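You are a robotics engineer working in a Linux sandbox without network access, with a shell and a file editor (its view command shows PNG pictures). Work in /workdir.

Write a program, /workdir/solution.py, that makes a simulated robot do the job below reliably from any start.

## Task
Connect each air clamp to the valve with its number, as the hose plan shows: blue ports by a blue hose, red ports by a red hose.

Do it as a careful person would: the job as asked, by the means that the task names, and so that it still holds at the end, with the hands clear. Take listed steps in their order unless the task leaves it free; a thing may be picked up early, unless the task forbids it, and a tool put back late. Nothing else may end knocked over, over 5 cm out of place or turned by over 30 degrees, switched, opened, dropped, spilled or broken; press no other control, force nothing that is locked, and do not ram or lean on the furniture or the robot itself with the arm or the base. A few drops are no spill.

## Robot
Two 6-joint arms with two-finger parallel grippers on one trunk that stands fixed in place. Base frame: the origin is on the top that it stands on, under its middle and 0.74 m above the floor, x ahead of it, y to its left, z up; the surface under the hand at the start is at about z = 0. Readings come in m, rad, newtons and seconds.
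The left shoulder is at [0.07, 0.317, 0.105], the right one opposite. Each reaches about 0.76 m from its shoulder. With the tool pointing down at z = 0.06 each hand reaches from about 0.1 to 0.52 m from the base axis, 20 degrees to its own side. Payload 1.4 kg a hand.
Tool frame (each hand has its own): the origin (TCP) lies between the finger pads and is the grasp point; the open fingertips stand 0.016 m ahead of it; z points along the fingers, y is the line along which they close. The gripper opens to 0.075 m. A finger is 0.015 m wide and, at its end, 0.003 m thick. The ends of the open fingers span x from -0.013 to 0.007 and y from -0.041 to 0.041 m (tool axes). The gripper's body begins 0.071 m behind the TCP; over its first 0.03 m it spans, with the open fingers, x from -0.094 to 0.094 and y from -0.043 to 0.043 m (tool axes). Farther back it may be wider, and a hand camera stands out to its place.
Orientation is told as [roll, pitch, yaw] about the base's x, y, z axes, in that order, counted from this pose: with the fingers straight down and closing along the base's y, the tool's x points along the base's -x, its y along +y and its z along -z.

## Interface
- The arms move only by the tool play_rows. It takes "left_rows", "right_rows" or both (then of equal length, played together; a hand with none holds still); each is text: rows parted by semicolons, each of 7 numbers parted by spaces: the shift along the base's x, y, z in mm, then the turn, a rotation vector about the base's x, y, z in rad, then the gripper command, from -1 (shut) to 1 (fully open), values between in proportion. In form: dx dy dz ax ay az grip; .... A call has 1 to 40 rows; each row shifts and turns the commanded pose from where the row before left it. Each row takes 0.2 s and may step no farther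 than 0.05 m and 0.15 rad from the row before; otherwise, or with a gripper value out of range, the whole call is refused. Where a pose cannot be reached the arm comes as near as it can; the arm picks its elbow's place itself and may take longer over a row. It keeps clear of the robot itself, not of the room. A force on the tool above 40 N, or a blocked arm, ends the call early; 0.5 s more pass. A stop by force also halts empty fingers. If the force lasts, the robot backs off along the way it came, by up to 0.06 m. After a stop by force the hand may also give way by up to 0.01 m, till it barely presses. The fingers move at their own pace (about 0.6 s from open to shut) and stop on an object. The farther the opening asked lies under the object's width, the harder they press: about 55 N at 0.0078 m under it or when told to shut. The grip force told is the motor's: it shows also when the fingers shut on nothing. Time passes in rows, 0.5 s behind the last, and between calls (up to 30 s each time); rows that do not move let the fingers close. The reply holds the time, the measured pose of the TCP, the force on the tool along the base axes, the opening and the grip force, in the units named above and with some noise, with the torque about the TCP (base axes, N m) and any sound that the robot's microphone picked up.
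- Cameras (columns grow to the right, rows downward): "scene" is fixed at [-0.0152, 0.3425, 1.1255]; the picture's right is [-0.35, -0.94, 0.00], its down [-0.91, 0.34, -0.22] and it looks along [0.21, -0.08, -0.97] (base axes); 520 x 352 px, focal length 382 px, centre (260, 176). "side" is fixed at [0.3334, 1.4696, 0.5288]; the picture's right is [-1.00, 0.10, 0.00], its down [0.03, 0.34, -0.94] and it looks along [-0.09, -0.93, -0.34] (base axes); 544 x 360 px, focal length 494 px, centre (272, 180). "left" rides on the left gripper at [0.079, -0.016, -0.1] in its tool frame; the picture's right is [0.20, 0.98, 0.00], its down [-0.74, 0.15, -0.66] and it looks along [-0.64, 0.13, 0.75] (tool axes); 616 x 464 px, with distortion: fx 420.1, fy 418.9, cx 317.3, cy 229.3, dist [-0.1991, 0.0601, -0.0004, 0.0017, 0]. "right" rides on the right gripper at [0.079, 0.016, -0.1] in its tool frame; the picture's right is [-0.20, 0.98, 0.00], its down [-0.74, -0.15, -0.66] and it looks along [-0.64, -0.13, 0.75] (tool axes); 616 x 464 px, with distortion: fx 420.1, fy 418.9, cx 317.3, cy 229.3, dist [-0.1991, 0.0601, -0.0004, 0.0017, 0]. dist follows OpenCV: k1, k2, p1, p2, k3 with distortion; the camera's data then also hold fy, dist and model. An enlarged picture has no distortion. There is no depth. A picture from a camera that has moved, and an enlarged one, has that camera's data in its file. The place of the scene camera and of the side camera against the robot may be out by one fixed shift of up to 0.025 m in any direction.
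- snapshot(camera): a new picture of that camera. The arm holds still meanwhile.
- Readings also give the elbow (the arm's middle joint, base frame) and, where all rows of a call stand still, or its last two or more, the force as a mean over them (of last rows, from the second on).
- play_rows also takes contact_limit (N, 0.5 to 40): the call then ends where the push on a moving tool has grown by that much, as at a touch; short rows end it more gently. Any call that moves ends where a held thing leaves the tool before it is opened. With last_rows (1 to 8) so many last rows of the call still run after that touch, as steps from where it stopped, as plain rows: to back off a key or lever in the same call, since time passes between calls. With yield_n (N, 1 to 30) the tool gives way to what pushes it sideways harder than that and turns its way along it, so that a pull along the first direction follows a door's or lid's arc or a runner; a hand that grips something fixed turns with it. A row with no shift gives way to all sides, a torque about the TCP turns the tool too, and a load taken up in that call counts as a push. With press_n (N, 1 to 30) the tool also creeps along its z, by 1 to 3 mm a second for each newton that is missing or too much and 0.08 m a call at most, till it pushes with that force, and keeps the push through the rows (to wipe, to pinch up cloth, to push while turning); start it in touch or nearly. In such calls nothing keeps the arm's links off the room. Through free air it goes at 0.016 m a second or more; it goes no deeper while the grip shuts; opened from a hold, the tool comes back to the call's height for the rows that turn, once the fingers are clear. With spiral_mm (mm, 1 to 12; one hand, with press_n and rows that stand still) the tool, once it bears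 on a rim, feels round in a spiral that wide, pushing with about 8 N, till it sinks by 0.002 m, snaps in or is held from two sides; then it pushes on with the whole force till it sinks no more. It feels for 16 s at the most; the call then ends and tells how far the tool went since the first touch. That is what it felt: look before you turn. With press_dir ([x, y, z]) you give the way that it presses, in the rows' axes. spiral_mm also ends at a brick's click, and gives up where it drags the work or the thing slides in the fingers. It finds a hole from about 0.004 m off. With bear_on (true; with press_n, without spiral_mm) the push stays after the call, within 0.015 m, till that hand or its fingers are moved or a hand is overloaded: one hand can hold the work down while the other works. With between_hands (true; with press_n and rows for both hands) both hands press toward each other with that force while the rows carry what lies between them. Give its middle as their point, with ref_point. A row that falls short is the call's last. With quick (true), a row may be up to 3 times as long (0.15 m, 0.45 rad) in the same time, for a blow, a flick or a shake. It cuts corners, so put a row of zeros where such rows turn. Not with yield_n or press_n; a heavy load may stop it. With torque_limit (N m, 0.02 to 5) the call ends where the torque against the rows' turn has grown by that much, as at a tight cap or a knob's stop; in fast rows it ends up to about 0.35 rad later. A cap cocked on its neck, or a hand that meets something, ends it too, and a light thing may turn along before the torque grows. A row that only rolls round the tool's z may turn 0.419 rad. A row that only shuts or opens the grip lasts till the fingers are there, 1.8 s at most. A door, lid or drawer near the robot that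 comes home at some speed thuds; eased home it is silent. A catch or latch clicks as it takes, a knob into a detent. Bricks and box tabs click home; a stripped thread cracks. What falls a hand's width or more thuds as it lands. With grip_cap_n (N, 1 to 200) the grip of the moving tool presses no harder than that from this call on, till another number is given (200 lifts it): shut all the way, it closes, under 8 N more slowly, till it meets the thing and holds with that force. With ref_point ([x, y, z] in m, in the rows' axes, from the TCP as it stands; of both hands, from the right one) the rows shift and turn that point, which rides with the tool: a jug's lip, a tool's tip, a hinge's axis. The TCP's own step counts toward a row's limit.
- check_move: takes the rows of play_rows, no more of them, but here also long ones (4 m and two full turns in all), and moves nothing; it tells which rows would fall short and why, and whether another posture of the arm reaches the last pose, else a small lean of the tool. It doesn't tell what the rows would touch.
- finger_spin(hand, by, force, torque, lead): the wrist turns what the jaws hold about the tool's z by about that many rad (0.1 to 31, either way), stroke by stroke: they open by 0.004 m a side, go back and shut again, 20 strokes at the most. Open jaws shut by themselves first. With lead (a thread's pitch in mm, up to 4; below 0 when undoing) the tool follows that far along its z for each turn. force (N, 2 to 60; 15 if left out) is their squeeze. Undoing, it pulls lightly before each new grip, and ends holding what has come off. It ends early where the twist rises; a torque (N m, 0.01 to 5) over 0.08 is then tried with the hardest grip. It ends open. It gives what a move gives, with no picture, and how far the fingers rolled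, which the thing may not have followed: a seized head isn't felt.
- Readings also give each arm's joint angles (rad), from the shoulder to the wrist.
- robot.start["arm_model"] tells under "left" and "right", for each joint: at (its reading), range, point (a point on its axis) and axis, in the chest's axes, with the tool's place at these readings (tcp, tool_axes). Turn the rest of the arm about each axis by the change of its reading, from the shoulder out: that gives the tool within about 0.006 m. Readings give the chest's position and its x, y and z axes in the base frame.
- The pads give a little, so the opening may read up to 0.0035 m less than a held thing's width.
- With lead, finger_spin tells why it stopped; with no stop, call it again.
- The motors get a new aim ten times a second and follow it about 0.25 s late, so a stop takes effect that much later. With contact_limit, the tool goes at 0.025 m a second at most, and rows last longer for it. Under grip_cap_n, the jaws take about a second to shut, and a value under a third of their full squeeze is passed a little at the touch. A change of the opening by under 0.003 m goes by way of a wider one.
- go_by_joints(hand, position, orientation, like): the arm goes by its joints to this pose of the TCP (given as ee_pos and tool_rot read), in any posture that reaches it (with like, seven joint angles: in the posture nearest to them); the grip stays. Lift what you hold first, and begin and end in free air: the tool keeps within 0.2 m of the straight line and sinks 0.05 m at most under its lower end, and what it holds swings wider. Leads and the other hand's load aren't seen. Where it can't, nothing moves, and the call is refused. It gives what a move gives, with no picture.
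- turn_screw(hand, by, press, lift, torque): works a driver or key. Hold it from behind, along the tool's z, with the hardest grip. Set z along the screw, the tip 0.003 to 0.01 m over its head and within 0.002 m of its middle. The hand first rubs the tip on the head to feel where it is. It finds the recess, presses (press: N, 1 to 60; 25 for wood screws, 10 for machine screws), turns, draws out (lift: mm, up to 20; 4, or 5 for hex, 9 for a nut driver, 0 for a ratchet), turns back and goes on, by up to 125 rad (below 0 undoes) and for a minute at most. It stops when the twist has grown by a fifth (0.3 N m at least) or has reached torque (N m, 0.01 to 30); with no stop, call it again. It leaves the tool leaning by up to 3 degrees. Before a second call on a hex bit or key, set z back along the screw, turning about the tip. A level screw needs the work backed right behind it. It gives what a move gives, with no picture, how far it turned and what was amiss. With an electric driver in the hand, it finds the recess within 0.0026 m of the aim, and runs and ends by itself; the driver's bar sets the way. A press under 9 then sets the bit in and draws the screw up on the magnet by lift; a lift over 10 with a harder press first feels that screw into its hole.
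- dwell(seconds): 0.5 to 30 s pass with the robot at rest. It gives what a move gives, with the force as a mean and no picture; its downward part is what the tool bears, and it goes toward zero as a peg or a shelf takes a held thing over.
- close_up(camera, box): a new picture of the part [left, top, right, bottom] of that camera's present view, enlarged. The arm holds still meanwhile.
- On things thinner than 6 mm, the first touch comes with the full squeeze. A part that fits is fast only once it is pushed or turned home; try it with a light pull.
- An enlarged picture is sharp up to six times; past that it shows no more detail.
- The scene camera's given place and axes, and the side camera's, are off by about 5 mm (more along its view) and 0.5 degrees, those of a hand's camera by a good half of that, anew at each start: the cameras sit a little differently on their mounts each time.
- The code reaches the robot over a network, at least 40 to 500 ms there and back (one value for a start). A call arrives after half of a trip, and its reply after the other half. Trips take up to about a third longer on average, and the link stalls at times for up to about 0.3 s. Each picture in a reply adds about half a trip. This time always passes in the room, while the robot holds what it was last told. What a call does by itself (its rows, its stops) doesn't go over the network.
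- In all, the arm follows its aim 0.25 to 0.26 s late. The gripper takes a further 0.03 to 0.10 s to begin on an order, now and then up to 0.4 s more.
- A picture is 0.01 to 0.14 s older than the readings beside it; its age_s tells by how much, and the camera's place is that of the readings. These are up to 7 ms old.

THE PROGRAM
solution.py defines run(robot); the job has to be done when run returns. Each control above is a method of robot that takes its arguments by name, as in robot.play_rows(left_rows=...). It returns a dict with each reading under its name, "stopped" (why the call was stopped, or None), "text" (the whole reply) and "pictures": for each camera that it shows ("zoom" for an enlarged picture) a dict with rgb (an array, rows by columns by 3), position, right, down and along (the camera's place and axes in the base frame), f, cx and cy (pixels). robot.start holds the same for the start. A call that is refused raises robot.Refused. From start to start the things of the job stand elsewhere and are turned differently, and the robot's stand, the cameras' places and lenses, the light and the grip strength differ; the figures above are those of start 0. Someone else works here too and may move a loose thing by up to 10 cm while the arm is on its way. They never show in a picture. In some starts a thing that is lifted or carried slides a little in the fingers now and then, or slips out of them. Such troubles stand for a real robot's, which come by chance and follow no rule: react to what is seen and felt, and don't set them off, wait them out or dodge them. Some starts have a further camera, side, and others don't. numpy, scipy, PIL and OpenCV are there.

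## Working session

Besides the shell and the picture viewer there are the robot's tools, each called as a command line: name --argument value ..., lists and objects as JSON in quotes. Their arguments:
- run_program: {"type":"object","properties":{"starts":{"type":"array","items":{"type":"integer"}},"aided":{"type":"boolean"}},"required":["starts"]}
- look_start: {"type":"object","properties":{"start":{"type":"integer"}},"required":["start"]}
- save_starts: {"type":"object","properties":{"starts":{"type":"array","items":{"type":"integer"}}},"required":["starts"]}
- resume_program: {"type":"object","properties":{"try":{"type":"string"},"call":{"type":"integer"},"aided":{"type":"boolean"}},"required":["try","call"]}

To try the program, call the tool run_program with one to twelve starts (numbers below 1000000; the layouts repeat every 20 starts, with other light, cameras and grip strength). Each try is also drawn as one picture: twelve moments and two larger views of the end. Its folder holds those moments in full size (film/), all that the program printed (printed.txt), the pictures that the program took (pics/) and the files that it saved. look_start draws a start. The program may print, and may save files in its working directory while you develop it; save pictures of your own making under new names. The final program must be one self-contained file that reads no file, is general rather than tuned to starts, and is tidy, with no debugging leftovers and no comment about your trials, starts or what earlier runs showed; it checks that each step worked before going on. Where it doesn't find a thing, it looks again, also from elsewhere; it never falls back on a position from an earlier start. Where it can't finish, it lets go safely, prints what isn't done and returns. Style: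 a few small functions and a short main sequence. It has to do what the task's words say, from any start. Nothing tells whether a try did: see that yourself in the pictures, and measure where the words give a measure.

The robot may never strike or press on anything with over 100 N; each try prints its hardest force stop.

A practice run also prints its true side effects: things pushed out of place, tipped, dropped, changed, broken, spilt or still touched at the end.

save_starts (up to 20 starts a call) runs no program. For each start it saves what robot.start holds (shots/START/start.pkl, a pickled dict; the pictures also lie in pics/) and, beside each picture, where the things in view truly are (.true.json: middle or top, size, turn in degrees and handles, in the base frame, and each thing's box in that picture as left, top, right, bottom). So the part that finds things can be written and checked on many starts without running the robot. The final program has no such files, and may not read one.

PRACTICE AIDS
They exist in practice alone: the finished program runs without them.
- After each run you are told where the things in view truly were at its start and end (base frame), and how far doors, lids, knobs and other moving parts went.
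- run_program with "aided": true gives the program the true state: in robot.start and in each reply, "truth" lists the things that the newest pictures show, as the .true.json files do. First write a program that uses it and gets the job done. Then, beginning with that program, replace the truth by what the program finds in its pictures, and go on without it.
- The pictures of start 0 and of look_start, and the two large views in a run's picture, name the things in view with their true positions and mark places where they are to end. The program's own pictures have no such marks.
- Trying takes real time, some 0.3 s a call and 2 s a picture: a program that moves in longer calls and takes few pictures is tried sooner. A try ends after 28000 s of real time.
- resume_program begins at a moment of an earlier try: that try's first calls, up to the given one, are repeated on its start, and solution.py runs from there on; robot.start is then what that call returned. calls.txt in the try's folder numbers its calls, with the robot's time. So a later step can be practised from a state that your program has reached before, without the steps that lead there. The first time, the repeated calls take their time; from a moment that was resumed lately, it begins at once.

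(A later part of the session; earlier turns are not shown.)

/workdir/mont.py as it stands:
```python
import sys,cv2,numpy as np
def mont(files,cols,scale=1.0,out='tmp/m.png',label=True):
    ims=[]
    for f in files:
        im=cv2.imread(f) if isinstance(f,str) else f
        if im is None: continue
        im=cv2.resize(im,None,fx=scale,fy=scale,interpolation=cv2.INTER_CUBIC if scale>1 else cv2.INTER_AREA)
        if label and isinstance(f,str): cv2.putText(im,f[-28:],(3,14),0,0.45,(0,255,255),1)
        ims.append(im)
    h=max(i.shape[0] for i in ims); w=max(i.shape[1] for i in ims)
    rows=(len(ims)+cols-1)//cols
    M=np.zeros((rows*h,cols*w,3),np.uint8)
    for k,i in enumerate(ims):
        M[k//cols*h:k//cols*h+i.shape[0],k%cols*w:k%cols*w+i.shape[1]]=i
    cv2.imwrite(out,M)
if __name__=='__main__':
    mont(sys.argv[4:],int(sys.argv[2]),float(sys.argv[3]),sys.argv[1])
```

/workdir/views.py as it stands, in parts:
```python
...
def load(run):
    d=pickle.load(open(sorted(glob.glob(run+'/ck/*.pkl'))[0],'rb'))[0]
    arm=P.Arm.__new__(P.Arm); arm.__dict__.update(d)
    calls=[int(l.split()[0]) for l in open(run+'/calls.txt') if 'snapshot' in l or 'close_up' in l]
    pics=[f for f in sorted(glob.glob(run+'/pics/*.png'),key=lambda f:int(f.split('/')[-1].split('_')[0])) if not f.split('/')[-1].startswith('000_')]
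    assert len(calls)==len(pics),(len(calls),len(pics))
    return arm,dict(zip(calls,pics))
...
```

```bash
cd /workdir; cat src/c_plugs.py; cat sm.py lg.sh ed.py; ls runs/039 runs/039/*
```

```text
def apart(a, b):
    return np.linalg.norm(a.centre - b.centre)


def likeness(view, colour, centres, axes):
    """How much the picture looks like a plug at each of these poses, from 0 to 1."""
    across = unit(np.cross(axes, view.eye - centres))
    frames = np.stack([across, np.cross(across, axes), axes], 1)

    def seen(lengths, radius, angles):
        local = np.array([(radius * np.sin(a), radius * np.cos(a), z / 1000) for z in lengths for a in DEG * np.array(angles)])
        rgb = sample(view.rgb, view.project(centres[:, None] + local @ frames))
        painted, warm = ((tint(rgb, colour) - 0.1) / 0.15).clip(0, 1), (tint(rgb, "brass") / 0.1 - 1).clip(0, 1)
        return painted.mean(1), (warm * (1 - painted)).mean(1), ((1 - warm) * (1 - painted)).mean(1)
    sleeve, flanks = seen((-7, -3, 3, 7), SLEEVE_R, (-40, 0, 40))[0], 1 - seen((-6, 0, 6), 0.0095, (-90, 90))[0]
    nut, tip = seen((12.5, 15), NUT_R, (-45, -15, 15, 45))[1], seen((21, 24, 27), 0.003, (0,))[2]
    hose = seen((-21, -25), 0.002, (0,))[0]
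    return sleeve * (0.3 + 0.7 * flanks) * (0.55 * nut + 0.3 * tip + 0.15 * hose)


def spot_plugs(view, middle, half, colour, least):
    """Rough poses of the plugs that lie in a square of the picture, the clearest first."""
    rgb, places = view.patch(middle, half, 0.001)
    thick, found = cv2.GaussianBlur((tint(rgb, colour) > 0.2).astype(np.float32), (0, 0), 4), []
    x, y, headings, slopes = np.mgrid[-0.003:0.004:0.003, -0.003:0.004:0.003, 0:2 * np.pi:10 * DEG, -0.6:0.4:0.3].reshape(4, -1)
    axes = attitude(headings, np.pi / 2 + slopes)[:, :, 2]
    for place in places[(thick == ndimage.maximum_filter(thick, 9)) & (thick > 0.65) & (thick < 0.9999)]:
        ray = view.along_ray(place, np.arange(0.2, 0.006, -0.001)[:, None])
        centre = ray[np.argmax(ray[:, 2] < height(ray) + REST + 0.0005)]
        scores = likeness(view, colour, centre + np.c_[x, y, 0 * x], axes) - 0.2 * np.abs(slopes) - 10 * np.hypot(x, y)
        if scores.max() > least and centre[2] < 0.07:
            found.append((scores.max(), Plug(colour, centre, axes[scores.argmax()])))
    return [plug for _, plug in sorted(found, key=lambda item: -item[0])]


def edges(*groups):
    """Joins groups of edge points, each given as points, tangents, outward ways, material and visibility."""
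    arrays = [np.broadcast_arrays(points, unit(tangents), unit(outward), material, shown)
              for points, tangents, outward, material, shown in groups]
    return [np.concatenate([group[i][group[4][..., 0]] for group in arrays]) for i in range(4)]


def ring_outline(eye):
    rim = turn(UP, np.arange(0, 360, 9) * DEG) @ X
    return edges((0.0115 * rim, np.cross(UP, rim), rim, PAINT, True), (0.0057 * rim, np.cross(UP, rim), -rim, PAINT, True))


def plug_outline(eye, flanks=True):
    """A plug's edges as seen from eye, in its own axes (z to the tip)."""
    front, nut_end, steps = unit(eye * [1, 1, 0]), SLEEVE + NUT, np.linspace(-1, 1, 8)[:, None]
    sides, rim = np.cross(UP, [front, -front])[:, None], turn(UP, np.linspace(-1, 1, 13)) @ front
    faces = turn(UP, np.arange(6) * 60 * DEG)[:, None] @ X
    across, seen, ahead = np.cross(UP, faces), dot(faces, eye)[..., None] > 0.866 * NUT_R, eye[2] > nut_end
    hexagon, corners = NUT_R * (0.866 * faces + 0.4 * steps[::2] * across), NUT_R * (0.866 * faces - 0.5 * across)
    aside = np.abs(hexagon @ sides[0].T)
    return edges(
        (SLEEVE_R * (sides + 0.05 * front) + 0.008 * steps * UP, UP, sides, PAINT, flanks),
        (SLEEVE_R * rim + SLEEVE * UP, np.cross(UP, rim), UP, PAINT, not ahead),
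        (0.0062 * rim * np.sign(eye[2] + SLEEVE) - SLEEVE * UP, np.cross(UP, rim), -UP, PAINT, True),
        (hexagon + SLEEVE * UP, across, UP, PAINT, seen & ahead & (aside < 0.9 * SLEEVE_R)),
        (hexagon + nut_end * UP, across, UP, BRASS, (seen != ahead) & (seen | (aside > 0.004))),
        (corners + (SLEEVE + NUT / 2 + 0.0025 * steps) * UP, UP, corners, BRASS, seen != np.roll(seen, 1, 0)))


def held_outline(eye):
    return plug_outline(eye, flanks=False)


def find_edges(view, colour, points, tangents, outward, brassy, reach):
    """For each point of an outline, the nearest end of its colour in the picture: pixels, normals and whether there is one."""
    pixels = view.project(points)
    normals = unit(view.project(points + 1e-4 * tangents) - pixels)[:, ::-1] * [1, -1]
    normals *= np.sign(dot(normals, view.project(points + 1e-4 * outward) - pixels))[:, None]
    steps = np.arange(-reach - 4, reach + 4.1, 0.5)
    rgb = sample(view.rgb, pixels[:, None] + steps[:, None] * normals[:, None])
    inside = np.where(brassy[:, :1], (tint(rgb, "brass") - 0.28) / 0.1, (tint(rgb, colour) - 0.08) / 0.12).clip(0, 1)
    ending, contrast = inside[:, :-16] - inside[:, 16:], np.linalg.norm(rgb[:, 6:-10] - rgb[:, 10:-6], axis=-1)
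    steps, merit = steps[8:-8], np.clip(2 * ending - 0.6, 0, 1) * np.sqrt(contrast + 1)
    rows, best = np.arange(len(points)), (merit / (1 + (steps / reach) ** 2)).argmax(1).clip(1, len(steps) - 2)
    a, b, c = (contrast[rows, best + k] for k in (-1, 0, 1))
    offsets = steps[best] + 0.25 * ((a - c) / np.minimum(a - 2 * b + c, -1e-6)).clip(-1, 1)
    return pixels + offsets[:, None] * normals, normals, merit[rows, best] > 0


def align(view, colour, outline, centre, axes, prior):
    """Slides an outline onto the picture's edges. Gives the share of it that the picture bears out, its centre and its axes."""
    per_mm = view.focal[0] / np.linalg.norm(centre - view.eye) / 1000
    nudges = 0.01 * np.eye(7, 6, -1)
    for reach in (6, 4, 2.5, 1.5, 1, 0.6, 0.5):
        points, tangents, outward, material = outline((view.eye - centre) @ axes)
        seen, normals, found = find_edges(view, colour, centre + points @ axes.T, tangents @ axes.T, outward @ axes.T,
                                          material, max(2, round(reach * per_mm)))
        for _ in range(4):
            c, A = centre + nudges[:, :3] / 1000, turn(nudges[:, 3:], DEG) @ axes
            gaps = dot(view.project(c[:, None] + points @ A.transpose(0, 2, 1)) - seen, normals) / max(0.15 * reach * per_mm, 0.5)
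            strain = prior(c, A[:, :, 2])
            misfit = np.c_[gaps * np.sqrt(found / (1 + gaps[0] ** 2)), strain, nudges / 10]
            change = np.linalg.lstsq((misfit[1:] - misfit[0]).T / 0.01, -misfit[0], rcond=None)[0]
            centre, axes = centre + change[:3] / 1000, turn(change[3:], DEG) @ axes
    dev.S["edges"] = seen[found]  #D
    return ((found / (1 + (gaps[0] / 1.5) ** 2)).sum() - 0.5 * (strain[0] ** 2).sum()) / len(points), centre, axes


def fit_plug(view, guesses, outline, prior):
    """The exact pose of a plug, starting from rough ones, and the share of its outline that the picture bears out."""
    fits = []
    for colour, centre, axis in guesses:
        across = unit(np.cross(axis, view.eye - centre))
        fits += [align(view, colour, outline, centre, np.c_[across, np.cross(axis, across), axis] @ turn(UP, roll * DEG), prior)
                 for roll in (0, 15, 30, 45)]
    support, centre, axes = max(fits, key=lambda fit: fit[0])
    dev.drawfit(view, centre, axes, outline, support)  #D
    return Plug(colour, centre, axes[:, 2]), support


def fit_ring(view, key):
    """The exact place of a port, and the share of its ring that is in sight."""
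    port = PORTS[key]
    rings = find_rings(view, port, 0.01, key[2]) or [(port, 0)]
    support, centre, axes = align(view, key[2], ring_outline, rings[0][0], np.eye(3),
                                  lambda c, a: np.c_[(c - port) / [0.005, 0.005, 0.002], a[:, :2] / 0.005])
    dev.drawfit(view, centre, axes, ring_outline, support, "ring")  #D
    return centre, support


def hose_evidence(arm, views, colour):
    """A function that tells of points in how many of the pictures a hose is seen there, and in how many it is seen not to be."""
    gaps = [cv2.distanceTransform(np.uint8(tint(view.rgb, colour) < 0.2), cv2.DIST_L2, 3) for view in views]

    def evidence(points):
        shown, denied = 0, 0
        for view, gap in zip(views, gaps):
            pixels = view.project(points)
            match = np.exp(-(sample(gap, pixels, 99) * np.linalg.norm(points - view.eye, axis=-1) / view.focal[0] / 0.0025) ** 2)
            shown, denied = shown + match, denied + (1 - match) * sample(arm.unhidden, pixels)
        return shown, denied
    return evidence


def trace(arm, views, plug):
    """Follows a plug's hose through space. Gives its course, which points of it are sure, and the loose plug that it ends at."""
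    evidence, arrivals = hose_evidence(arm, views, plug.colour), []
    ends = [other for other in arm.loose if other.colour == plug.colour and apart(other, plug) > 0.012]
    courses, ways, merits = (plug.centre - 0.012 * plug.axis)[None, None], -plug.axis[None], np.zeros(1)
    for strides in range(1, STRIDES[1]):
        turned = unit(ways[:, None] + np.r_[np.zeros((1, 3)), arm.dice.normal(0, 0.3, (49, 3))])
        points = courses[:, -1:] + STRIDE * turned
        shown, denied = evidence(points)
        gains = merits[:, None] + np.interp(shown, [0, 1, 2, 3, 6], [0, 0.3, 1.3, 2, 3]) - 0.6 * denied - 3 * (1 - dot(turned, ways[:, None]))
        best = np.argsort(-gains.ravel())[:3000]
        firsts = np.unique(np.round(points.reshape(-1, 3)[best] / 0.003) @ [1, 1e3, 1e6], return_index=True)[1]
        old, new = np.divmod(best[np.sort(firsts)][:300], 50)
        ways, points = turned[old, new], points[old, new]
        retraced = (np.linalg.norm(courses[old, :-3] - points[:, None], axis=-1) < 0.008).any(1)
        courses = np.concatenate([courses[old], points[:, None]], 1)
        merits = gains[old, new] - 2 * retraced - 300 * np.maximum(height(points, -0.004) - 0.002 - points[:, 2], 0)
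        if strides == STRIDES[0]:
            arrivals.append((-np.inf, courses[merits.argmax()], None))
        for end in ends if strides >= STRIDES[0] else ():
            there = (np.linalg.norm(points - end.centre, axis=1) < 0.009) & (ways @ end.axis > 0.6)
            arrivals += [(merit / strides, course, end) for merit, course in zip(merits[there], courses[there])]
    merit, course, end = max(arrivals, key=lambda arrival: arrival[0])
    sure = evidence(course[None])[0][0] > 1.5
    dev.traced(arm, views, plug, course, evidence(course[None]), end, arrivals)  #D
    return course, sure, end if sure.mean() > 0.8 else None
import sys,glob,re
for run in sorted(glob.glob('/workdir/runs/%s*'%sys.argv[1])):
    try: L=[l for l in open(run+'/log.txt')]
    except: continue
    out=[];cur=None
    for l in L:
        w=l.split()
        if len(w)<3: continue
        if w[2]=='=====':
            k=re.findall(r"'(\w)\w+', (\d), '(\w)",l)[0]; k=''.join(k)
            if k!=cur: out.append(' '+k+'@'+w[0]+':'); cur=k
        elif not out: continue
        elif w[2]=='touch':
            sk=float(l.split('skew')[1].split()[0]); out[-1]+='p' if sk<20 else 'P'
        elif w[2]=='tow' and w[3]!='to': out[-1]+='T'
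        elif w[2]=='survey': out[-1]+='.'
        elif w[2]=='reseat': out[-1]+='r'
        elif w[2]=='MISSED': out[-1]+='m'
        elif w[2]=='press' and w[3]=='19' : out[-1]+='^'
        elif w[2]=='standing':
            z=float(re.findall(r'\[([^\]]*)\]',l)[0].split()[2]); out[-1]+='=' if z<2.5 else '=!%.0f'%z
        elif w[2]=='FAILED': out[-1]+='[%s]'%' '.join(l.split(')')[1].split()[-4:])
        if 'heard: ' in l and 'pop' in l: out[-1]+='<POP%s>'%w[0]
        if 'passed its limit' in l or 'blocked' in l: out[-1]+='<STOP%s>'%w[0]
        if 'thud' in l: out[-1]+='<thud>'
    print(run.split('/')[-1],L[-1].split()[1]+'s',''.join(out))
#!/bin/bash
# lg.sh run : non-move log lines
grep -v '^ *[0-9]* *[0-9.]*    \. ' /workdir/runs/$1/log.txt | grep -v ' errors ' | cut -c1-${2:-200}
def sub(f,a,b,n=1):
    s=open(f).read(); assert s.count(a)>=1,(f,a); open(f,'w').write(s.replace(a,b,n))
def between(f,a,b,new):
    s=open(f).read(); i=s.index(a); j=s.index(b,i) if b else len(s); open(f,'w').write(s[:i]+new+s[j:])
A,B,C,D,Z=['/workdir/src/%s.py'%n for n in('a_core','b_calib','c_plugs','d_steps','z_main')]ls: cannot access 'runs/039': No such file or directory
ls: cannot access 'runs/039/*': No such file or directory
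```

```bash
cd /workdir; ls runs | tail -20; python3 sm.py 039
```

```text
037_start106
037_start107
037_start108
037_start109
037_start110
037_start111
038_start200
038_start201
038_start202
038_start203
038_start204
038_start205
038_start206
038_start207
038_start208
038_start209
039_start200
039_start202
039_start208
039_start209
039_start200 849.9s  c4r@12:.pr[well between the fingers].pr= v4r@78:...pr= c4b@119:.prr[well between the fingers].p= v4b@185:...T....p[close on the plug]...T...pr= c3r@288:.pr[close on the plug].[not where it was]....T.p= v3r@372:...T...p= c3b@427:.p=
039_start202 732.1s  c4r@12:.p= v4r@41:...p= c4b@77:.pr= v4b@119:...p= c3r@155:.pr[well between the fingers].p= v3r@213:...p= c3b@256:.p[down beside the plug]...[stopped on its way].p[down beside the plug]...[stopped on its way].p[down beside the plug]...[stopped on its way][not be picked up].p[down beside the plug]....T.pr= v3b@405:...p=
039_start208 724.2s  c4r@12:.pr= v4r@51:...pm= c4b@101:.pr= v4b@135:...T....T[close on the hose]...P= c3r@203:.pr[well between the fingers].pr= v3r@269:....T...p= c3b@317:.pr= v3b@353:...p<STOP381>m=
039_start209 746.9s  c4r@12:.pr= v4r@52:...p= c4b@89:.prm= v4b@138:...T...T...Pr[well between the fingers]....p= c3r@244:.pr[close on the plug].p[down beside the plug]....T[close on the hose].p= v3r@330:...p= c3b@366:.pr= v3b@399:...p=
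```

```bash
cd /workdir; ./lg.sh 039_start202 170 | awk '$1>=256 && $1<=405' | grep -v '^ *[0-9]* *[0-9.]* \(before\|near\|caught\|press\|pivot\|straight\)' | head -90
```

```text
 256  412.5 standing ('valve', 3, 'red') [-3.09 -0.18 -0.55] 0.45
 256  412.5 ===== ('clamp', 3, 'blue')
 259  419.6 survey b(-198,-191,8)60 b(-231,-168,8)60
 261  427.6 lying [-197.8 -184.8   10.7] [ 0.57  0.82 -0.05] 0.82 1 
 264  432.4 touch [-1.  -0.3 17.2] 37.95 skew 0 lean 32 tilt 0
 264  432.4 FAILED ('clamp', 3, 'blue') a finger could not get down beside the plug
 271  440.6 survey b(-196,-192,8)60 b(-229,-169,8)60
 273  443.4 survey b(-197,-193,8)60 b(-230,-172,8)60
 275  447.1 survey b(-197,-193,8)50 b(-231,-171,8)60
 275  447.1 trace 2 22222222222222222222222222222222222222222222222222222 denied 0.00 end [-230.8 -163.5   12.4] (-229,-169):1.25/53
 278  453.3 FAILED ('clamp', 3, 'blue') the arm was stopped on its way
 285  459.2 survey b(-196,-191,8)60 b(-229,-168,8)60
 287  464.4 lying [-197.2 -184.4   10.1] [ 0.56  0.83 -0.05] 0.84 1 
 290  469.5 touch [-1.  -0.7 17.1] 37.24 skew 0 lean 33 tilt 0
 290  469.5 FAILED ('clamp', 3, 'blue') a finger could not get down beside the plug
 297  477.6 survey b(-197,-192,8)60 b(-231,-169,8)60
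 299  480.8 survey b(-196,-193,8)60 b(-229,-171,8)60
 301  484.8 survey b(-198,-192,8)60 b(-231,-170,8)60
 301  484.8 trace 2 222222222222222222222222222222222222222222222 denied 0.01 end [-220.6 -229.9   16.5] 
 304  492.2 FAILED ('clamp', 3, 'blue') the arm was stopped on its way
 311  498.6 survey b(-196,-190,8)60 b(-230,-168,8)60
 313  504.3 lying [-197.1 -184.3   10.2] [ 0.57  0.82 -0.05] 0.84 1 
 317  509.9 touch [ 1.   0.3 17.4] 37.61 skew 0 lean 33 tilt 0
 317  509.9 FAILED ('clamp', 3, 'blue') a finger could not get down beside the plug
 324  518.2 survey b(-197,-190,8)60 b(-230,-168,8)60
 326  521.0 survey b(-197,-193,8)60 b(-230,-170,8)60
 328  524.7 survey b(-197,-193,8)60 b(-231,-171,8)60
 328  524.7 trace 2 2222222222222222222222222222222222222222222222222222 denied 0.01 end [-226.9 -166.2    5.2] (-230,-168):1.24/52
 331  531.4 FAILED ('clamp', 3, 'blue') the arm was stopped on its way
 335  534.4 FAILED ('clamp', 3, 'blue') its plug could not be picked up
 339  537.0 ===== ('clamp', 3, 'blue')
 342  540.7 survey b(-196,-190,8)60 b(-229,-168,8)60
 344  546.2 lying [-197.1 -184.2   11.3] [ 0.56  0.83 -0.02] 0.84 1 
 348  551.9 touch [ 0.2  0.2 16. ] 37.27 skew 0 lean 32 tilt 0
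 348  551.9 FAILED ('clamp', 3, 'blue') a finger could not get down beside the plug
 355  560.1 survey b(-196,-191,8)60 b(-229,-168,8)60
 357  562.9 survey b(-231,-172,8)60 b(-197,-194,8)60
 359  566.6 survey b(-230,-171,8)60 b(-197,-193,8)50
 359  566.6 trace 2 222222222222222222222222222222222222222222222 denied 0.01 end [-200.1 -188.2   -1.8] 
 361  573.9 survey b(-198,-192,8)60 b(-231,-169,8)60
 361  573.9 trace 3 33333333333333332222222222222222222233333333333333333 denied 0.02 end [-226.  -163.6   13.6] (-229,-168):1.66/53
 361  573.9 tow 7 [-202.1 -201.3    8. ] at [-233.2 -247.7   17.5] way 57 slope 0.04 h57 b0 0.05
 367  588.2 hose width 3.70 [ 1.36 -1.1   1.77]
 367  588.2 tow to [ -52.  -298.5   25.5] h120
 369  593.9 hose width 3.70
 374  602.3 survey b(-93,-244,8)130 b(-144,-274,8)130
 376  608.0 lying [ -96.7 -237.6    9. ] [-0.64  0.77  0.  ] 0.83 1 
 380  614.6 touch [-0.52  0.2   1.84] 20.35 skew 0 lean 12 tilt 0
 383  616.9 held [ 3.   0.2 12. ] phi 79 was 78 support 0.65 
 385  622.7 set down [-134.6 -231.2   21.5] h170 [-1.5   1.58 -1.29]
 388  627.0 reseat [-0.26 -1.82  1.75] loose 8
 392  630.8 held [ 4.   0.2 16. ] phi 59 was 57 support 0.82 
 396  638.8 held [ 3.9  0.1 16.2] phi 60 was 57 support 0.86 
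 396  638.8 ring ('clamp', 3, 'blue') h95 b-53 [-1.26  1.77  0.11] 0.84
 405  650.2 standing ('clamp', 3, 'blue') [0.26 0.21 0.02] 0.55
 405  650.2 ===== ('valve', 3, 'blue')
```

```bash
cd /workdir; ls runs/039_start202/dbg | awk -F_ '$1>=256 && $1<=400' | tr '\n' ' '
```

```text
0256_fit.jpg 0256_ring.jpg 0261_fit.jpg 0261_lying.pkl 0265_sideW.jpg 0266_sceneW.jpg 0275_trace.pkl 0279_sideW.jpg 0280_sceneW.jpg 0287_fit.jpg 0287_lying.pkl 0291_sideW.jpg 0292_sceneW.jpg 0301_trace.pkl 0305_sideW.jpg 0306_sceneW.jpg 0313_fit.jpg 0313_lying.pkl 0318_sideW.jpg 0319_sceneW.jpg 0328_trace.pkl 0332_sideW.jpg 0333_sceneW.jpg 0336_sideW.jpg 0337_sceneW.jpg 0344_fit.jpg 0344_lying.pkl 0349_sideW.jpg 0350_sceneW.jpg 0359_trace.pkl 0361_trace.jpg 0361_trace.pkl 0365_tow.jpg 0369_towed.jpg 0376_fit.jpg 0376_lying.pkl 0383_fit.jpg 0383_held.pkl 0392_fit.jpg 0392_held.pkl 0396_fit.jpg 0396_held.pkl 0396_ring.jpg 
```

```bash
cd /workdir; D=runs/039_start202/dbg; python3 mont.py tmp/m.png 3 0.8 $D/0261_fit.jpg $D/0265_sideW.jpg $D/0266_sceneW.jpg $D/0279_sideW.jpg $D/0280_sceneW.jpg $D/0365_tow.jpg; awk '$1>=262 && $1<=279' runs/039_start202/log.txt | cut -c1-260
```

```text
 262  430.0    . 1 p [-205.3 -200.    59.3] h60 b32 F [-0.3, -0.3, 1.0] M [0.05, -0.02, 0.0] w20.8 g0   
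 263  431.5    . 3 p [-204.4 -193.2   37.9] h56 b33 F [-0.3, -0.7, 0.5] M [0.03, -0.01, 0.05] w20.8 g0 {'contact_limit': 15}  
 264  432.4    . 1 p [-204.4 -193.2   38. ] h56 b33 F [-0.7, -0.9, -0.4] M [0.03, 0.0, 0.01] w20.8 g0 {'contact_limit': 6}  left hand out of reach, approached as far as the arm can: row 1 (row 1: the arm would meet the robot's body; short by 0.027 m and 0.017 
 264  432.4 touch [-1.  -0.3 17.2] 37.95 skew 0 lean 32 tilt 0
 264  432.4 FAILED ('clamp', 3, 'blue') a finger could not get down beside the plug
 267  433.9    . 1 p [-204.4 -193.2   37.9] h56 b33 F [-0.1, -0.1, -0.4] M [0.02, -0.02, 0.04] w30.0 g0 {'grip_cap_n': 200}  
 268  435.1    . 3 p [-203.9 -193.9   75.5] h56 b33 F [0.3, 0.5, -1.4] M [-0.05, 0.01, 0.0] w30.0 g0   
 269  436.4    . 1 p [-203.7 -193.8   76.6] h56 b32 F [0.3, -0.6, -0.7] M [-0.03, -0.03, -0.04] w74.5 g0   
 270  440.6    . 15 p [-173.  -191.1  232.7] h345 b30 F [0.2, -1.1, 1.2] M [0.01, 0.03, 0.02] w74.5 g0   
 271  440.6 survey b(-196,-192,8)60 b(-229,-169,8)60
 272  443.4    . 4 p [-186.2 -164.5  275.2] h344 b29 F [0.2, -0.9, 1.6] M [0.02, -0.05, -0.01] w74.5 g0   
 273  443.4 survey b(-197,-193,8)60 b(-230,-172,8)60
 274  447.1    . 10 p [-171.  -132.4  193.4] h45 b-9 F [-0.7, 1.4, 0.9] M [-0.03, -0.03, 0.04] w74.5 g0   
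 275  447.1 survey b(-197,-193,8)50 b(-231,-171,8)60
 275  447.1 trace 2 22222222222222222222222222222222222222222222222222222 denied 0.00 end [-230.8 -163.5   12.4] (-229,-169):1.25/53
 276  451.2    . 13 p [-253.  -197.5  193.4] h351 b19 F [1.0, 0.0, -0.4] M [-0.01, 0.03, 0.01] w74.5 g0   left hand out of reach, approached as far as the arm can: row 10 (row 10: the arm would meet the robot's body; short by 0.019 m and 0.122 ra
 277  452.3    . 6 p [-253.  -197.5  193.4] h351 b19 F [-0.6, 0.2, -0.9] M [0.02, 0.0, -0.02] w74.5 g0   left hand out of reach, approached as far as the arm can: row 2 (row 2: the arm would meet the robot's body; short by 0.015 m and 0.105 rad)
 278  453.3    . 6 p [-253.  -197.5  193.4] h351 b19 F [0.0, -0.3, 0.3] M [0.0, 0.0, -0.03] w74.5 g0   left hand out of reach, approached as far as the arm can: row 2 (row 2: the arm would meet the robot's body; short by 0.015 m and 0.105 rad)
 278  453.3 FAILED ('clamp', 3, 'blue') the arm was stopped on its way
```

View /workdir/tmp/m.png

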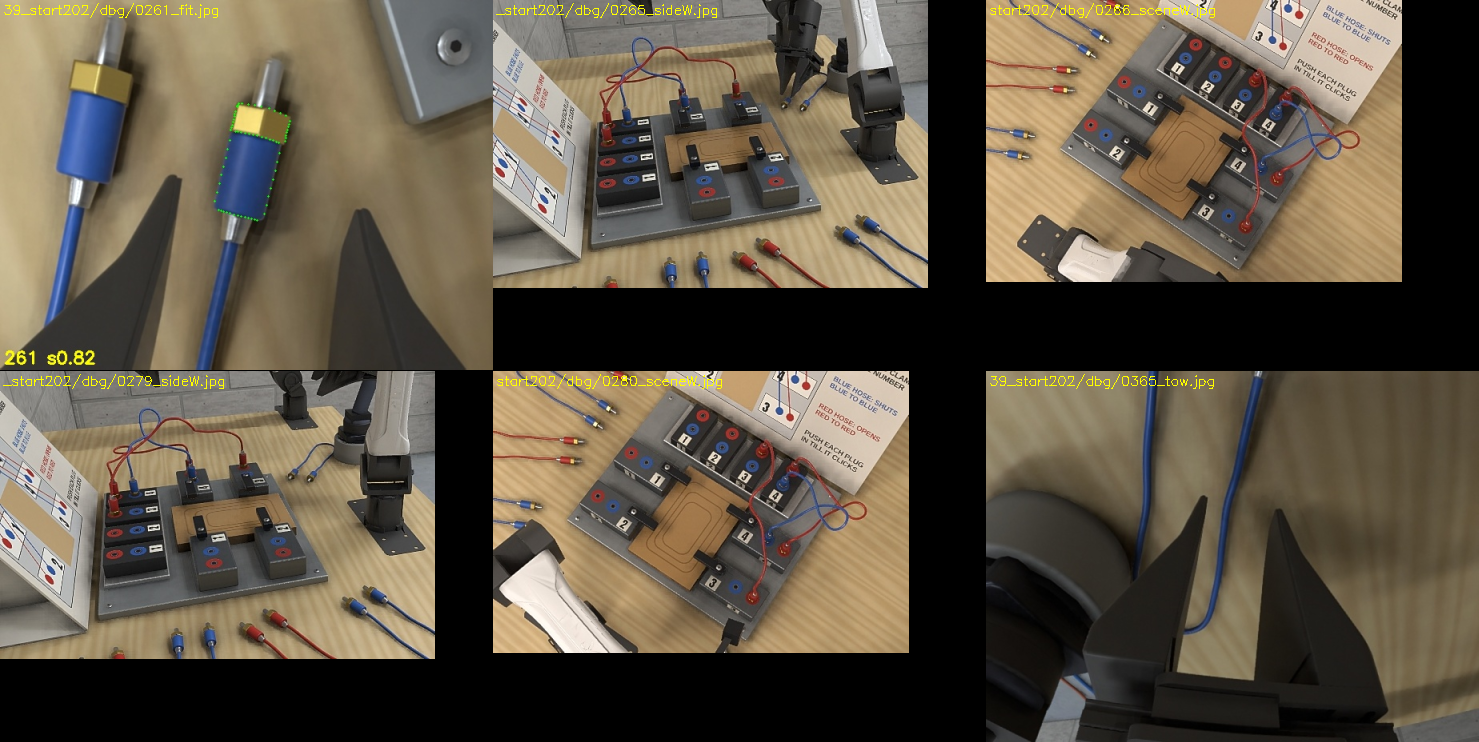

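```bash
cd /workdir; cat refus.py; grep -h "robot's body" runs/03[6-9]*/log.txt | cut -c1-250 | head -50; grep -c "robot's body" runs/03[6-9]*/log.txt | grep -v ':0'
```

```text
import sys,glob,numpy as np
np.set_printoptions(suppress=True,precision=2,linewidth=220)
for run in sorted(glob.glob('runs/%s*'%sys.argv[1])):
    L={int(l.split()[0]):l for l in open(run+'/log.txt') if 'out of reach, app' in l}
    M=np.loadtxt(run+'/moves.txt')
    print(run,len(L))
    last=-10
    for r in M:
        c=int(r[0])
        if c in L:
            if c-last>6: print(c,'tgt',r[15:21],'got',r[21:27],'d',r[21:27]-r[15:21],L[c][18:55])
            last=c
 492  775.5    . 9 p [-106.9 -154.2   64.2] h140 b-60 F [-4.8, 6.3, 20.5] M [0.0, 0.03, -0.05] w12.1 g52   left hand out of reach, approached as far as the arm can: row 6 (row 6: the arm would meet the robot's body; short by 0.005 m and 0.017 rad)
 493  776.3    . 6 p [-107.  -154.    64.2] h140 b-60 F [-5.3, 4.9, 19.6] M [0.04, -0.01, -0.04] w12.1 g52   left hand out of reach, approached as far as the arm can: row 1 (row 1: the arm would meet the robot's body; short by 0.005 m and 0.017 rad)
 494  777.2    . 4 p [-106.9 -154.    64.2] h140 b-60 F [-3.6, 5.2, 19.3] M [-0.01, 0.01, 0.0] w12.1 g53   left hand out of reach, approached as far as the arm can: row 1 (row 1: the arm would meet the robot's body; short by 0.004 m and 0.0 rad)
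 495  778.2    . 2 p [-106.1 -153.8   65. ] h140 b-59 F [-0.8, -1.7, 12.9] M [-0.08, -0.08, -0.02] w12.1 g53   left hand out of reach, approached as far as the arm can: row 2 (row 2: the arm would meet the robot's body; short by 0.003 m and 0.052 rad
 515  805.0    . 9 p [-103.5 -156.7   59.4] h140 b-55 F [2.7, -3.1, 11.3] M [-0.18, -0.14, -0.01] w12.7 g53   left hand out of reach, approached as far as the arm can: row 7 (row 7: the arm would meet the robot's body; short by 0.004 m and 0.017 rad)
 552  863.9    . 12 p [-100.3 -151.9   72.2] h140 b-59 F [0.9, -1.5, 12.5] M [-0.11, -0.16, -0.02] w14.1 g57   left hand out of reach, approached as far as the arm can: row 9 (row 9: the arm would meet the robot's body; short by 0.005 m and 0.017 rad
 553  864.7    . 6 p [-100.2 -151.9   72.2] h140 b-59 F [-0.5, -2.6, 13.4] M [-0.14, -0.16, 0.0] w14.1 g57   left hand out of reach, approached as far as the arm can: row 1 (row 1: the arm would meet the robot's body; short by 0.005 m and 0.017 rad)
 554  865.5    . 4 p [-100.2 -151.9   72.2] h140 b-59 F [-0.1, -2.3, 13.2] M [-0.14, -0.13, 0.01] w13.6 g57   left hand out of reach, approached as far as the arm can: row 1 (row 1: the arm would meet the robot's body; short by 0.004 m and 0.0 rad)
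 555  866.6    . 2 p [-100.3 -152.8   72.3] h140 b-59 F [2.3, -2.6, 9.9] M [-0.16, -0.21, 0.01] w13.6 g57   left hand out of reach, approached as far as the arm can: row 2 (row 2: the arm would meet the robot's body; short by 0.004 m and 0.052 rad)
 566  881.7    . 19 p [-100.  -153.    64.3] h140 b-59 F [-5.9, 5.6, 20.7] M [-0.08, -0.08, 0.0] w14.0 g58   left hand out of reach, approached as far as the arm can: row 16 (row 16: the arm would meet the robot's body; short by 0.005 m and 0.017 ra
 620  977.0    . 9 p [ -99.1 -123.4   70. ] h159 b-57 F [-0.6, 0.6, 13.6] M [-0.06, -0.14, -0.02] w13.9 g58   left hand out of reach, approached as far as the arm can: row 5 (row 5: the arm would meet the robot's body; short by 0.005 m and 0.017 rad)
 621  977.9    . 5 p [ -99.1 -123.4   69.9] h160 b-57 F [0.0, 0.3, 11.3] M [-0.04, -0.19, 0.01] w13.9 g58   left hand out of reach, approached as far as the arm can: row 1 (row 1: the arm would meet the robot's body; short by 0.004 m and 0.017 rad)
 622  978.7    . 3 p [ -99.1 -123.4   69.9] h160 b-57 F [-0.4, 0.4, 10.8] M [-0.1, -0.14, -0.01] w13.9 g58   left hand out of reach, approached as far as the arm can: row 1 (row 1: the arm would meet the robot's body; short by 0.005 m and 0.017 rad)
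 678 1064.9    . 9 p [ -99.6 -123.8   66.7] h160 b-59 F [-0.4, -1.6, 12.0] M [0.0, -0.16, -0.01] w14.0 g58   left hand out of reach, approached as far as the arm can: row 5 (row 5: the arm would meet the robot's body; short by 0.005 m and 0.017 rad)
 679 1065.8    . 5 p [ -99.6 -123.8   66.7] h160 b-59 F [0.6, -0.8, 11.9] M [-0.06, -0.14, 0.0] w14.0 g59   left hand out of reach, approached as far as the arm can: row 1 (row 1: the arm would meet the robot's body; short by 0.004 m and 0.017 rad)
 680 1066.6    . 3 p [ -99.6 -123.8   66.7] h160 b-59 F [0.5, -1.2, 11.5] M [-0.08, -0.13, 0.01] w14.0 g58   left hand out of reach, approached as far as the arm can: row 1 (row 1: the arm would meet the robot's body; short by 0.004 m and 0.017 rad)
 712 1114.1    . 7 p [ -98.1 -123.7   61.2] h160 b-59 F [-3.2, -0.2, 14.5] M [-0.06, -0.11, 0.03] w12.0 g58   left hand out of reach, approached as far as the arm can: row 5 (row 5: the arm would meet the robot's body; short by 0.005 m and 0.017 rad)
 552  826.0    . 11 p [-100.4 -153.8   64.7] h135 b-52 F [4.4, -3.8, 10.4] M [-0.19, -0.15, -0.03] w14.3 g53   left hand out of reach, approached as far as the arm can: row 9 (row 9: the arm would meet the robot's body; short by 0.005 m and 0.017 rad
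 553  826.8    . 5 p [-100.4 -153.8   64.6] h135 b-52 F [4.3, -3.7, 10.1] M [-0.21, -0.19, -0.04] w14.3 g53   left hand out of reach, approached as far as the arm can: row 1 (row 1: the arm would meet the robot's body; short by 0.005 m and 0.017 rad)
 554  827.6    . 4 p [-100.4 -153.8   64.6] h135 b-52 F [4.0, -3.6, 10.1] M [-0.17, -0.2, -0.01] w14.3 g53   left hand out of reach, approached as far as the arm can: row 1 (row 1: the arm would meet the robot's body; short by 0.004 m and 0.0 rad) | 
 616  927.2    . 10 p [-100.9 -124.    71.8] h155 b-57 F [4.3, -4.1, 6.7] M [-0.12, -0.17, 0.0] w14.2 g53   left hand out of reach, approached as far as the arm can: row 4 (row 4: the arm would meet the robot's body; short by 0.005 m and 0.017 rad)
 617  927.9    . 5 p [-100.9 -124.    71.8] h155 b-57 F [4.0, -3.3, 6.2] M [-0.12, -0.15, -0.02] w14.2 g53   left hand out of reach, approached as far as the arm can: row 1 (row 1: the arm would meet the robot's body; short by 0.004 m and 0.017 rad)
 618  928.7    . 3 p [-100.9 -124.    71.8] h155 b-57 F [4.4, -2.7, 6.4] M [-0.07, -0.15, -0.06] w14.2 g52   left hand out of reach, approached as far as the arm can: row 1 (row 1: the arm would meet the robot's body; short by 0.005 m and 0.017 rad)
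 619  929.5    . 2 p [-100.4 -123.5   72.1] h155 b-57 F [4.8, -2.9, 6.6] M [-0.12, -0.19, -0.01] w14.2 g52   left hand out of reach, approached as far as the arm can: row 1 (row 1: the arm would meet the robot's body; short by 0.002 m and 0.052 rad)
 706 1045.8    . 9 p [-105.4 -124.2   71.7] h160 b-59 F [0.5, -0.8, 9.3] M [-0.1, -0.17, 0.04] w12.3 g53   left hand out of reach, approached as far as the arm can: row 4 (row 4: the arm would meet the robot's body; short by 0.005 m and 0.017 rad)
 707 1046.8    . 5 p [-105.4 -124.2   71.7] h160 b-59 F [-0.5, -2.7, 9.0] M [-0.09, -0.16, 0.01] w12.3 g54   left hand out of reach, approached as far as the arm can: row 1 (row 1: the arm would meet the robot's body; short by 0.005 m and 0.017 rad)
 708 1047.6    . 3 p [-105.4 -124.2   71.7] h160 b-59 F [-2.1, -1.5, 8.9] M [-0.11, -0.12, 0.01] w12.3 g53   left hand out of reach, approached as far as the arm can: row 1 (row 1: the arm would meet the robot's body; short by 0.004 m and 0.017 rad)
 743 1098.5    . 8 p [ -99.6 -125.    72.8] h160 b-60 F [3.4, -2.3, 7.6] M [-0.11, -0.22, -0.01] w12.8 g17   left hand out of reach, approached as far as the arm can: row 6 (row 6: the arm would meet the robot's body; short by 0.003 m and 0.0 rad)
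 752 1110.7    . 7 p [ -95.9 -124.9   66.5] h160 b-59 F [-13.9, 4.9, 24.3] M [-0.12, -0.07, 0.07] w12.4 g53   left hand out of reach, approached as far as the arm can: row 6 (row 6: the arm would meet the robot's body; short by 0.005 m and 0.017 rad)
 753 1111.5    . 5 p [ -95.9 -124.9   66.5] h160 b-59 F [-12.7, 4.3, 23.6] M [-0.06, -0.09, 0.02] w12.4 g53   left hand out of reach, approached as far as the arm can: row 1 (row 1: the arm would meet the robot's body; short by 0.004 m and 0.017 rad)
 754 1112.2    . 3 p [ -95.9 -124.9   66.5] h160 b-59 F [-11.5, 4.1, 23.0] M [-0.08, -0.06, 0.07] w12.4 g53   left hand out of reach, approached as far as the arm can: row 1 (row 1: the arm would meet the robot's body; short by 0.005 m and 0.017 rad)
 874 1292.7    . 8 p [-102.3 -125.    74.8] h160 b-60 F [4.8, -2.1, 7.0] M [-0.14, -0.25, -0.03] w12.4 g18   left hand out of reach, approached as far as the arm can: row 6 (row 6: the arm would meet the robot's body; short by 0.003 m and 0.0 rad)
 878 1298.3    . 7 p [-100.6 -124.    67.3] h160 b-58 F [-10.3, 4.4, 22.3] M [-0.05, -0.06, 0.0] w12.0 g53   left hand out of reach, approached as far as the arm can: row 6 (row 6: the arm would meet the robot's body; short by 0.005 m and 0.017 rad) 
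 260  427.6    . 28 p [-205.7 -200.1   60.3] h60 b32 F [0.9, 1.7, -0.1] M [-0.01, 0.02, -0.02] w36.0 g0   left hand out of reach, approached as far as the arm can: row 28 (row 28: the arm would meet the robot's body; short by 0.006 m and 0.017 ra
 264  432.4    . 1 p [-204.4 -193.2   38. ] h56 b33 F [-0.7, -0.9, -0.4] M [0.03, 0.0, 0.01] w20.8 g0 {'contact_limit': 6}  left hand out of reach, approached as far as the arm can: row 1 (row 1: the arm would meet the robot's body; short by 0.027 m 
 276  451.2    . 13 p [-253.  -197.5  193.4] h351 b19 F [1.0, 0.0, -0.4] M [-0.01, 0.03, 0.01] w74.5 g0   left hand out of reach, approached as far as the arm can: row 10 (row 10: the arm would meet the robot's body; short by 0.019 m and 0.122 ra
 277  452.3    . 6 p [-253.  -197.5  193.4] h351 b19 F [-0.6, 0.2, -0.9] M [0.02, 0.0, -0.02] w74.5 g0   left hand out of reach, approached as far as the arm can: row 2 (row 2: the arm would meet the robot's body; short by 0.015 m and 0.105 rad)
 278  453.3    . 6 p [-253.  -197.5  193.4] h351 b19 F [0.0, -0.3, 0.3] M [0.0, 0.0, -0.03] w74.5 g0   left hand out of reach, approached as far as the arm can: row 2 (row 2: the arm would meet the robot's body; short by 0.015 m and 0.105 rad)
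 286  464.4    . 15 p [-200.4 -201.    60.4] h60 b32 F [-0.1, 2.6, -0.3] M [0.04, -0.05, -0.02] w35.8 g0   left hand out of reach, approached as far as the arm can: row 15 (row 15: the arm would meet the robot's body; short by 0.008 m and 0.035 ra
 290  469.5    . 1 p [-203.8 -193.3   37.2] h56 b33 F [0.0, -1.1, -0.3] M [0.0, -0.01, 0.02] w20.8 g0 {'contact_limit': 6}  left hand out of reach, approached as far as the arm can: row 1 (row 1: the arm would meet the robot's body; short by 0.026 m 
 302  490.1    . 16 p [-238.5 -199.   205.1] h326 b32 F [-0.9, -0.8, 1.7] M [0.03, 0.03, 0.01] w74.9 g0   left hand out of reach, approached as far as the arm can: row 14 (row 14: the arm would meet the robot's body; short by 0.019 m and 0.122 ra
 303  491.2    . 4 p [-238.5 -198.9  205. ] h326 b32 F [-0.7, -1.2, 0.8] M [-0.01, 0.01, -0.02] w74.9 g0   left hand out of reach, approached as far as the arm can: row 2 (row 2: the arm would meet the robot's body; short by 0.019 m and 0.14 rad)
 304  492.2    . 4 p [-239.9 -199.3  204.9] h326 b32 F [0.5, 0.7, -0.1] M [-0.01, 0.03, 0.01] w74.9 g0   left hand out of reach, approached as far as the arm can: row 2 (row 2: the arm would meet the robot's body; short by 0.017 m and 0.122 rad)
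 312  504.3    . 15 p [-203.2 -200.5   60.2] h60 b32 F [-0.5, -0.5, 0.5] M [0.0, 0.02, 0.04] w36.0 g0   left hand out of reach, approached as far as the arm can: row 15 (row 15: the arm would meet the robot's body; short by 0.008 m and 0.035 ra
 317  509.9    . 1 p [-201.7 -192.2   37.6] h56 b32 F [0.4, 1.6, 0.3] M [-0.01, -0.02, 0.03] w20.9 g0 {'contact_limit': 6}  left hand out of reach, approached as far as the arm can: row 1 (row 1: the arm would meet the robot's body; short by 0.026 m 
 329  529.3    . 13 p [-253.3 -184.4  190.1] h351 b19 F [-0.2, -0.9, 0.5] M [0.04, 0.03, 0.01] w75.1 g0   left hand out of reach, approached as far as the arm can: row 10 (row 10: the arm would meet the robot's body; short by 0.024 m and 0.122 ra
 330  530.4    . 5 p [-253.3 -184.3  189.9] h351 b19 F [-0.1, -0.1, 0.1] M [0.02, -0.01, 0.0] w75.1 g0   left hand out of reach, approached as far as the arm can: row 2 (row 2: the arm would meet the robot's body; short by 0.024 m and 0.14 rad)
 331  531.4    . 5 p [-253.3 -184.3  190. ] h351 b19 F [-0.8, -0.8, 0.1] M [0.06, 0.04, 0.0] w75.1 g0   left hand out of reach, approached as far as the arm can: row 2 (row 2: the arm would meet the robot's body; short by 0.024 m and 0.14 rad)
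 343  546.2    . 16 p [-200.5 -199.    59.7] h60 b32 F [-0.5, 2.4, 0.8] M [0.03, 0.01, -0.01] w35.4 g0   left hand out of reach, approached as far as the arm can: row 16 (row 16: the arm would meet the robot's body; short by 0.004 m and 0.017 ra
 348  551.9    . 1 p [-202.5 -192.2   37.3] h56 b32 F [0.1, -0.1, -0.7] M [-0.01, 0.02, 0.01] w21.6 g0 {'contact_limit': 6}  left hand out of reach, approached as far as the arm can: row 1 (row 1: the arm would meet the robot's body; short by 0.023 m
runs/038_start202/log.txt:5
runs/038_start205/log.txt:12
runs/038_start207/log.txt:16
runs/039_start202/log.txt:17
```

View /workdir/start0/pics/000_side.png

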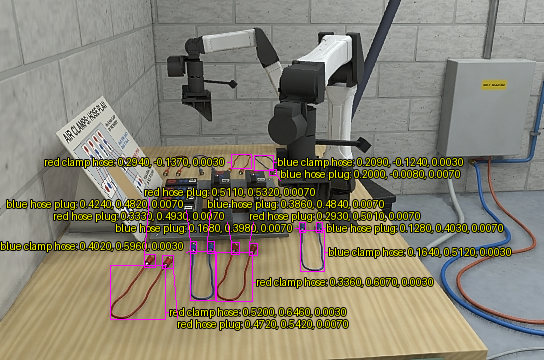

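View /workdir/start0/pics/000_scene.png

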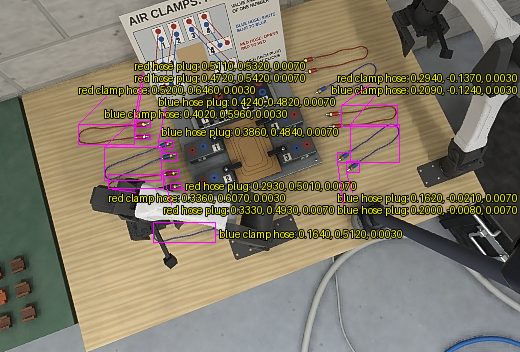

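```bash
cd /workdir; grep errors runs/039_start202/log.txt | tail -1; cat views.py | head -40; ls shots | head -30; ls runs/039_start202 runs/039_start202/film; python3 - <<'E'
import pickle,glob
s=pickle.load(open('/workdir/shots/2/start.pkl','rb'))
print(s.keys()); print(s['arm_model'].keys()); print(s['text'][:1500])
E
```

```text
  12   24.8 errors [ 0.   -0.66  1.34  1.84 -1.7   2.82 -0.11 -0.2   0.  ] [  0.7   0.4  -3.  344.3 241.4  -0.2  -3.3] rms 0.54 [9, 6, 9, 8, 9, 7]
import sys,glob,pickle,json,cv2,numpy as np
import prog as P, dev
dev.S['offline']=True
def load(run):
    d=pickle.load(open(sorted(glob.glob(run+'/ck/*.pkl'))[0],'rb'))[0]
    arm=P.Arm.__new__(P.Arm); arm.__dict__.update(d)
    calls=[int(l.split()[0]) for l in open(run+'/calls.txt') if 'snapshot' in l or 'close_up' in l]
    pics=[f for f in sorted(glob.glob(run+'/pics/*.png'),key=lambda f:int(f.split('/')[-1].split('_')[0])) if not f.split('/')[-1].startswith('000_')]
    assert len(calls)==len(pics),(len(calls),len(pics))
    return arm,dict(zip(calls,pics))
def view(arm,f):
    c=json.load(open(f[:-4]+'.json')); rgb=cv2.imread(f)[:,:,::-1]
    A=np.stack([c[k] for k in('right','down','along')],1); U,_,V=np.linalg.svd(A@arm.mount[1].T); R=U@V; p=np.array(c['position'])-R@arm.mount[0]
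    q=arm.chain.joints(p,R); zoom='zoom' in f
    return arm.view(dict(c,rgb=cv2.GaussianBlur(rgb*arm.gain,(0,0),0.8 if zoom else 0.4)),q)
def filled_at(run,call):
    fs=[f for f in sorted(glob.glob(run+'/ck/*.pkl')) if int(f[-8:-4])<=call]
    return pickle.load(open(fs[-1],'rb'))[0]['filled']
0
1
10
11
12
13
14
15
16
17
18
19
2
3
4
5
6
7
8
9
runs/039_start202:
calls.txt
ck
dbg
film
film.png
log.txt
moves.txt
pics
printed.txt
solution.py

runs/039_start202/film:
00_0s.png
01_31s.png
02_68s.png
03_93s.png
04_126s.png
05_180s.png
06_231s.png
07_323s.png
08_409s.png
09_507s.png
10_695s.png
11_733s.png
dict_keys(['stopped', 'text', 'time', 'left_ee_pos', 'left_tool_rot', 'left_force', 'left_moment', 'left_gripper_width', 'left_grip_force', 'left_joint angles', 'left_elbow', 'right_ee_pos', 'right_tool_rot', 'right_force', 'right_moment', 'right_gripper_width', 'right_grip_force', 'right_joint angles', 'right_elbow', 'chest position', 'chest axes', 'pictures', 'arm_model'])
dict_keys(['left', 'right'])
time: 0.0
left_ee_pos: [0.1878, 0.6264, 0.1153]
left_tool_rot: [0.007, 0.003, 0.004]
left_force: [0.5, 1.0, -0.9]
left_moment: [0.02, -0.02, 0.02]
left_gripper_width: 0.0749
left_grip_force: 0.0
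left_joint angles: [-1.084, 0.37, 0.0, 1.424, 1.342, 1.576, -1.08]
left_elbow: [0.1144, 0.4019, 0.3488]
right_ee_pos: [0.3985, -0.298, 0.1311]
right_tool_rot: [0.004, -0.003, -0.006]
right_force: [0.4, 0.4, 0.4]
right_moment: [-0.04, 0.02, -0.01]
right_gripper_width: 0.0751
right_grip_force: 0.0
right_joint angles: [0.003, 0.433, 0.0, 1.271, 1.435, 1.567, 0.009]
right_elbow: [0.191, -0.2982, 0.3432]
chest position: [0.0, 0.0001, 0.1051]
chest axes: [[1.0, 0.0, 0.0], [0.0, 1.0, 0.0], [0.0, 0.0, 1.0]]
```

```bash
cd /workdir; python3 - <<'E'
import cv2,numpy as np,glob,os
ims=[]
for s in (2,5,7,0):
    fs=glob.glob('shots/%d/pics/*scene*.png'%s)+glob.glob('shots/%d/pics/*side*.png'%s)
    print(fs)
E
python3 mont.py tmp/m.png 3 1.0 $(ls runs/039_start202/pics/000_s*.png) runs/039_start202/film/11*.png $(ls runs/038_start205/pics/000_s*.png) runs/038_start205/film/05*.png
```

```text
['shots/2/pics/000_scene.png', 'shots/2/pics/000_side.png']
['shots/5/pics/000_scene.png', 'shots/5/pics/000_side.png']
['shots/7/pics/000_scene.png', 'shots/7/pics/000_side.png']
['shots/0/pics/000_scene.png', 'shots/0/pics/000_side.png']
```

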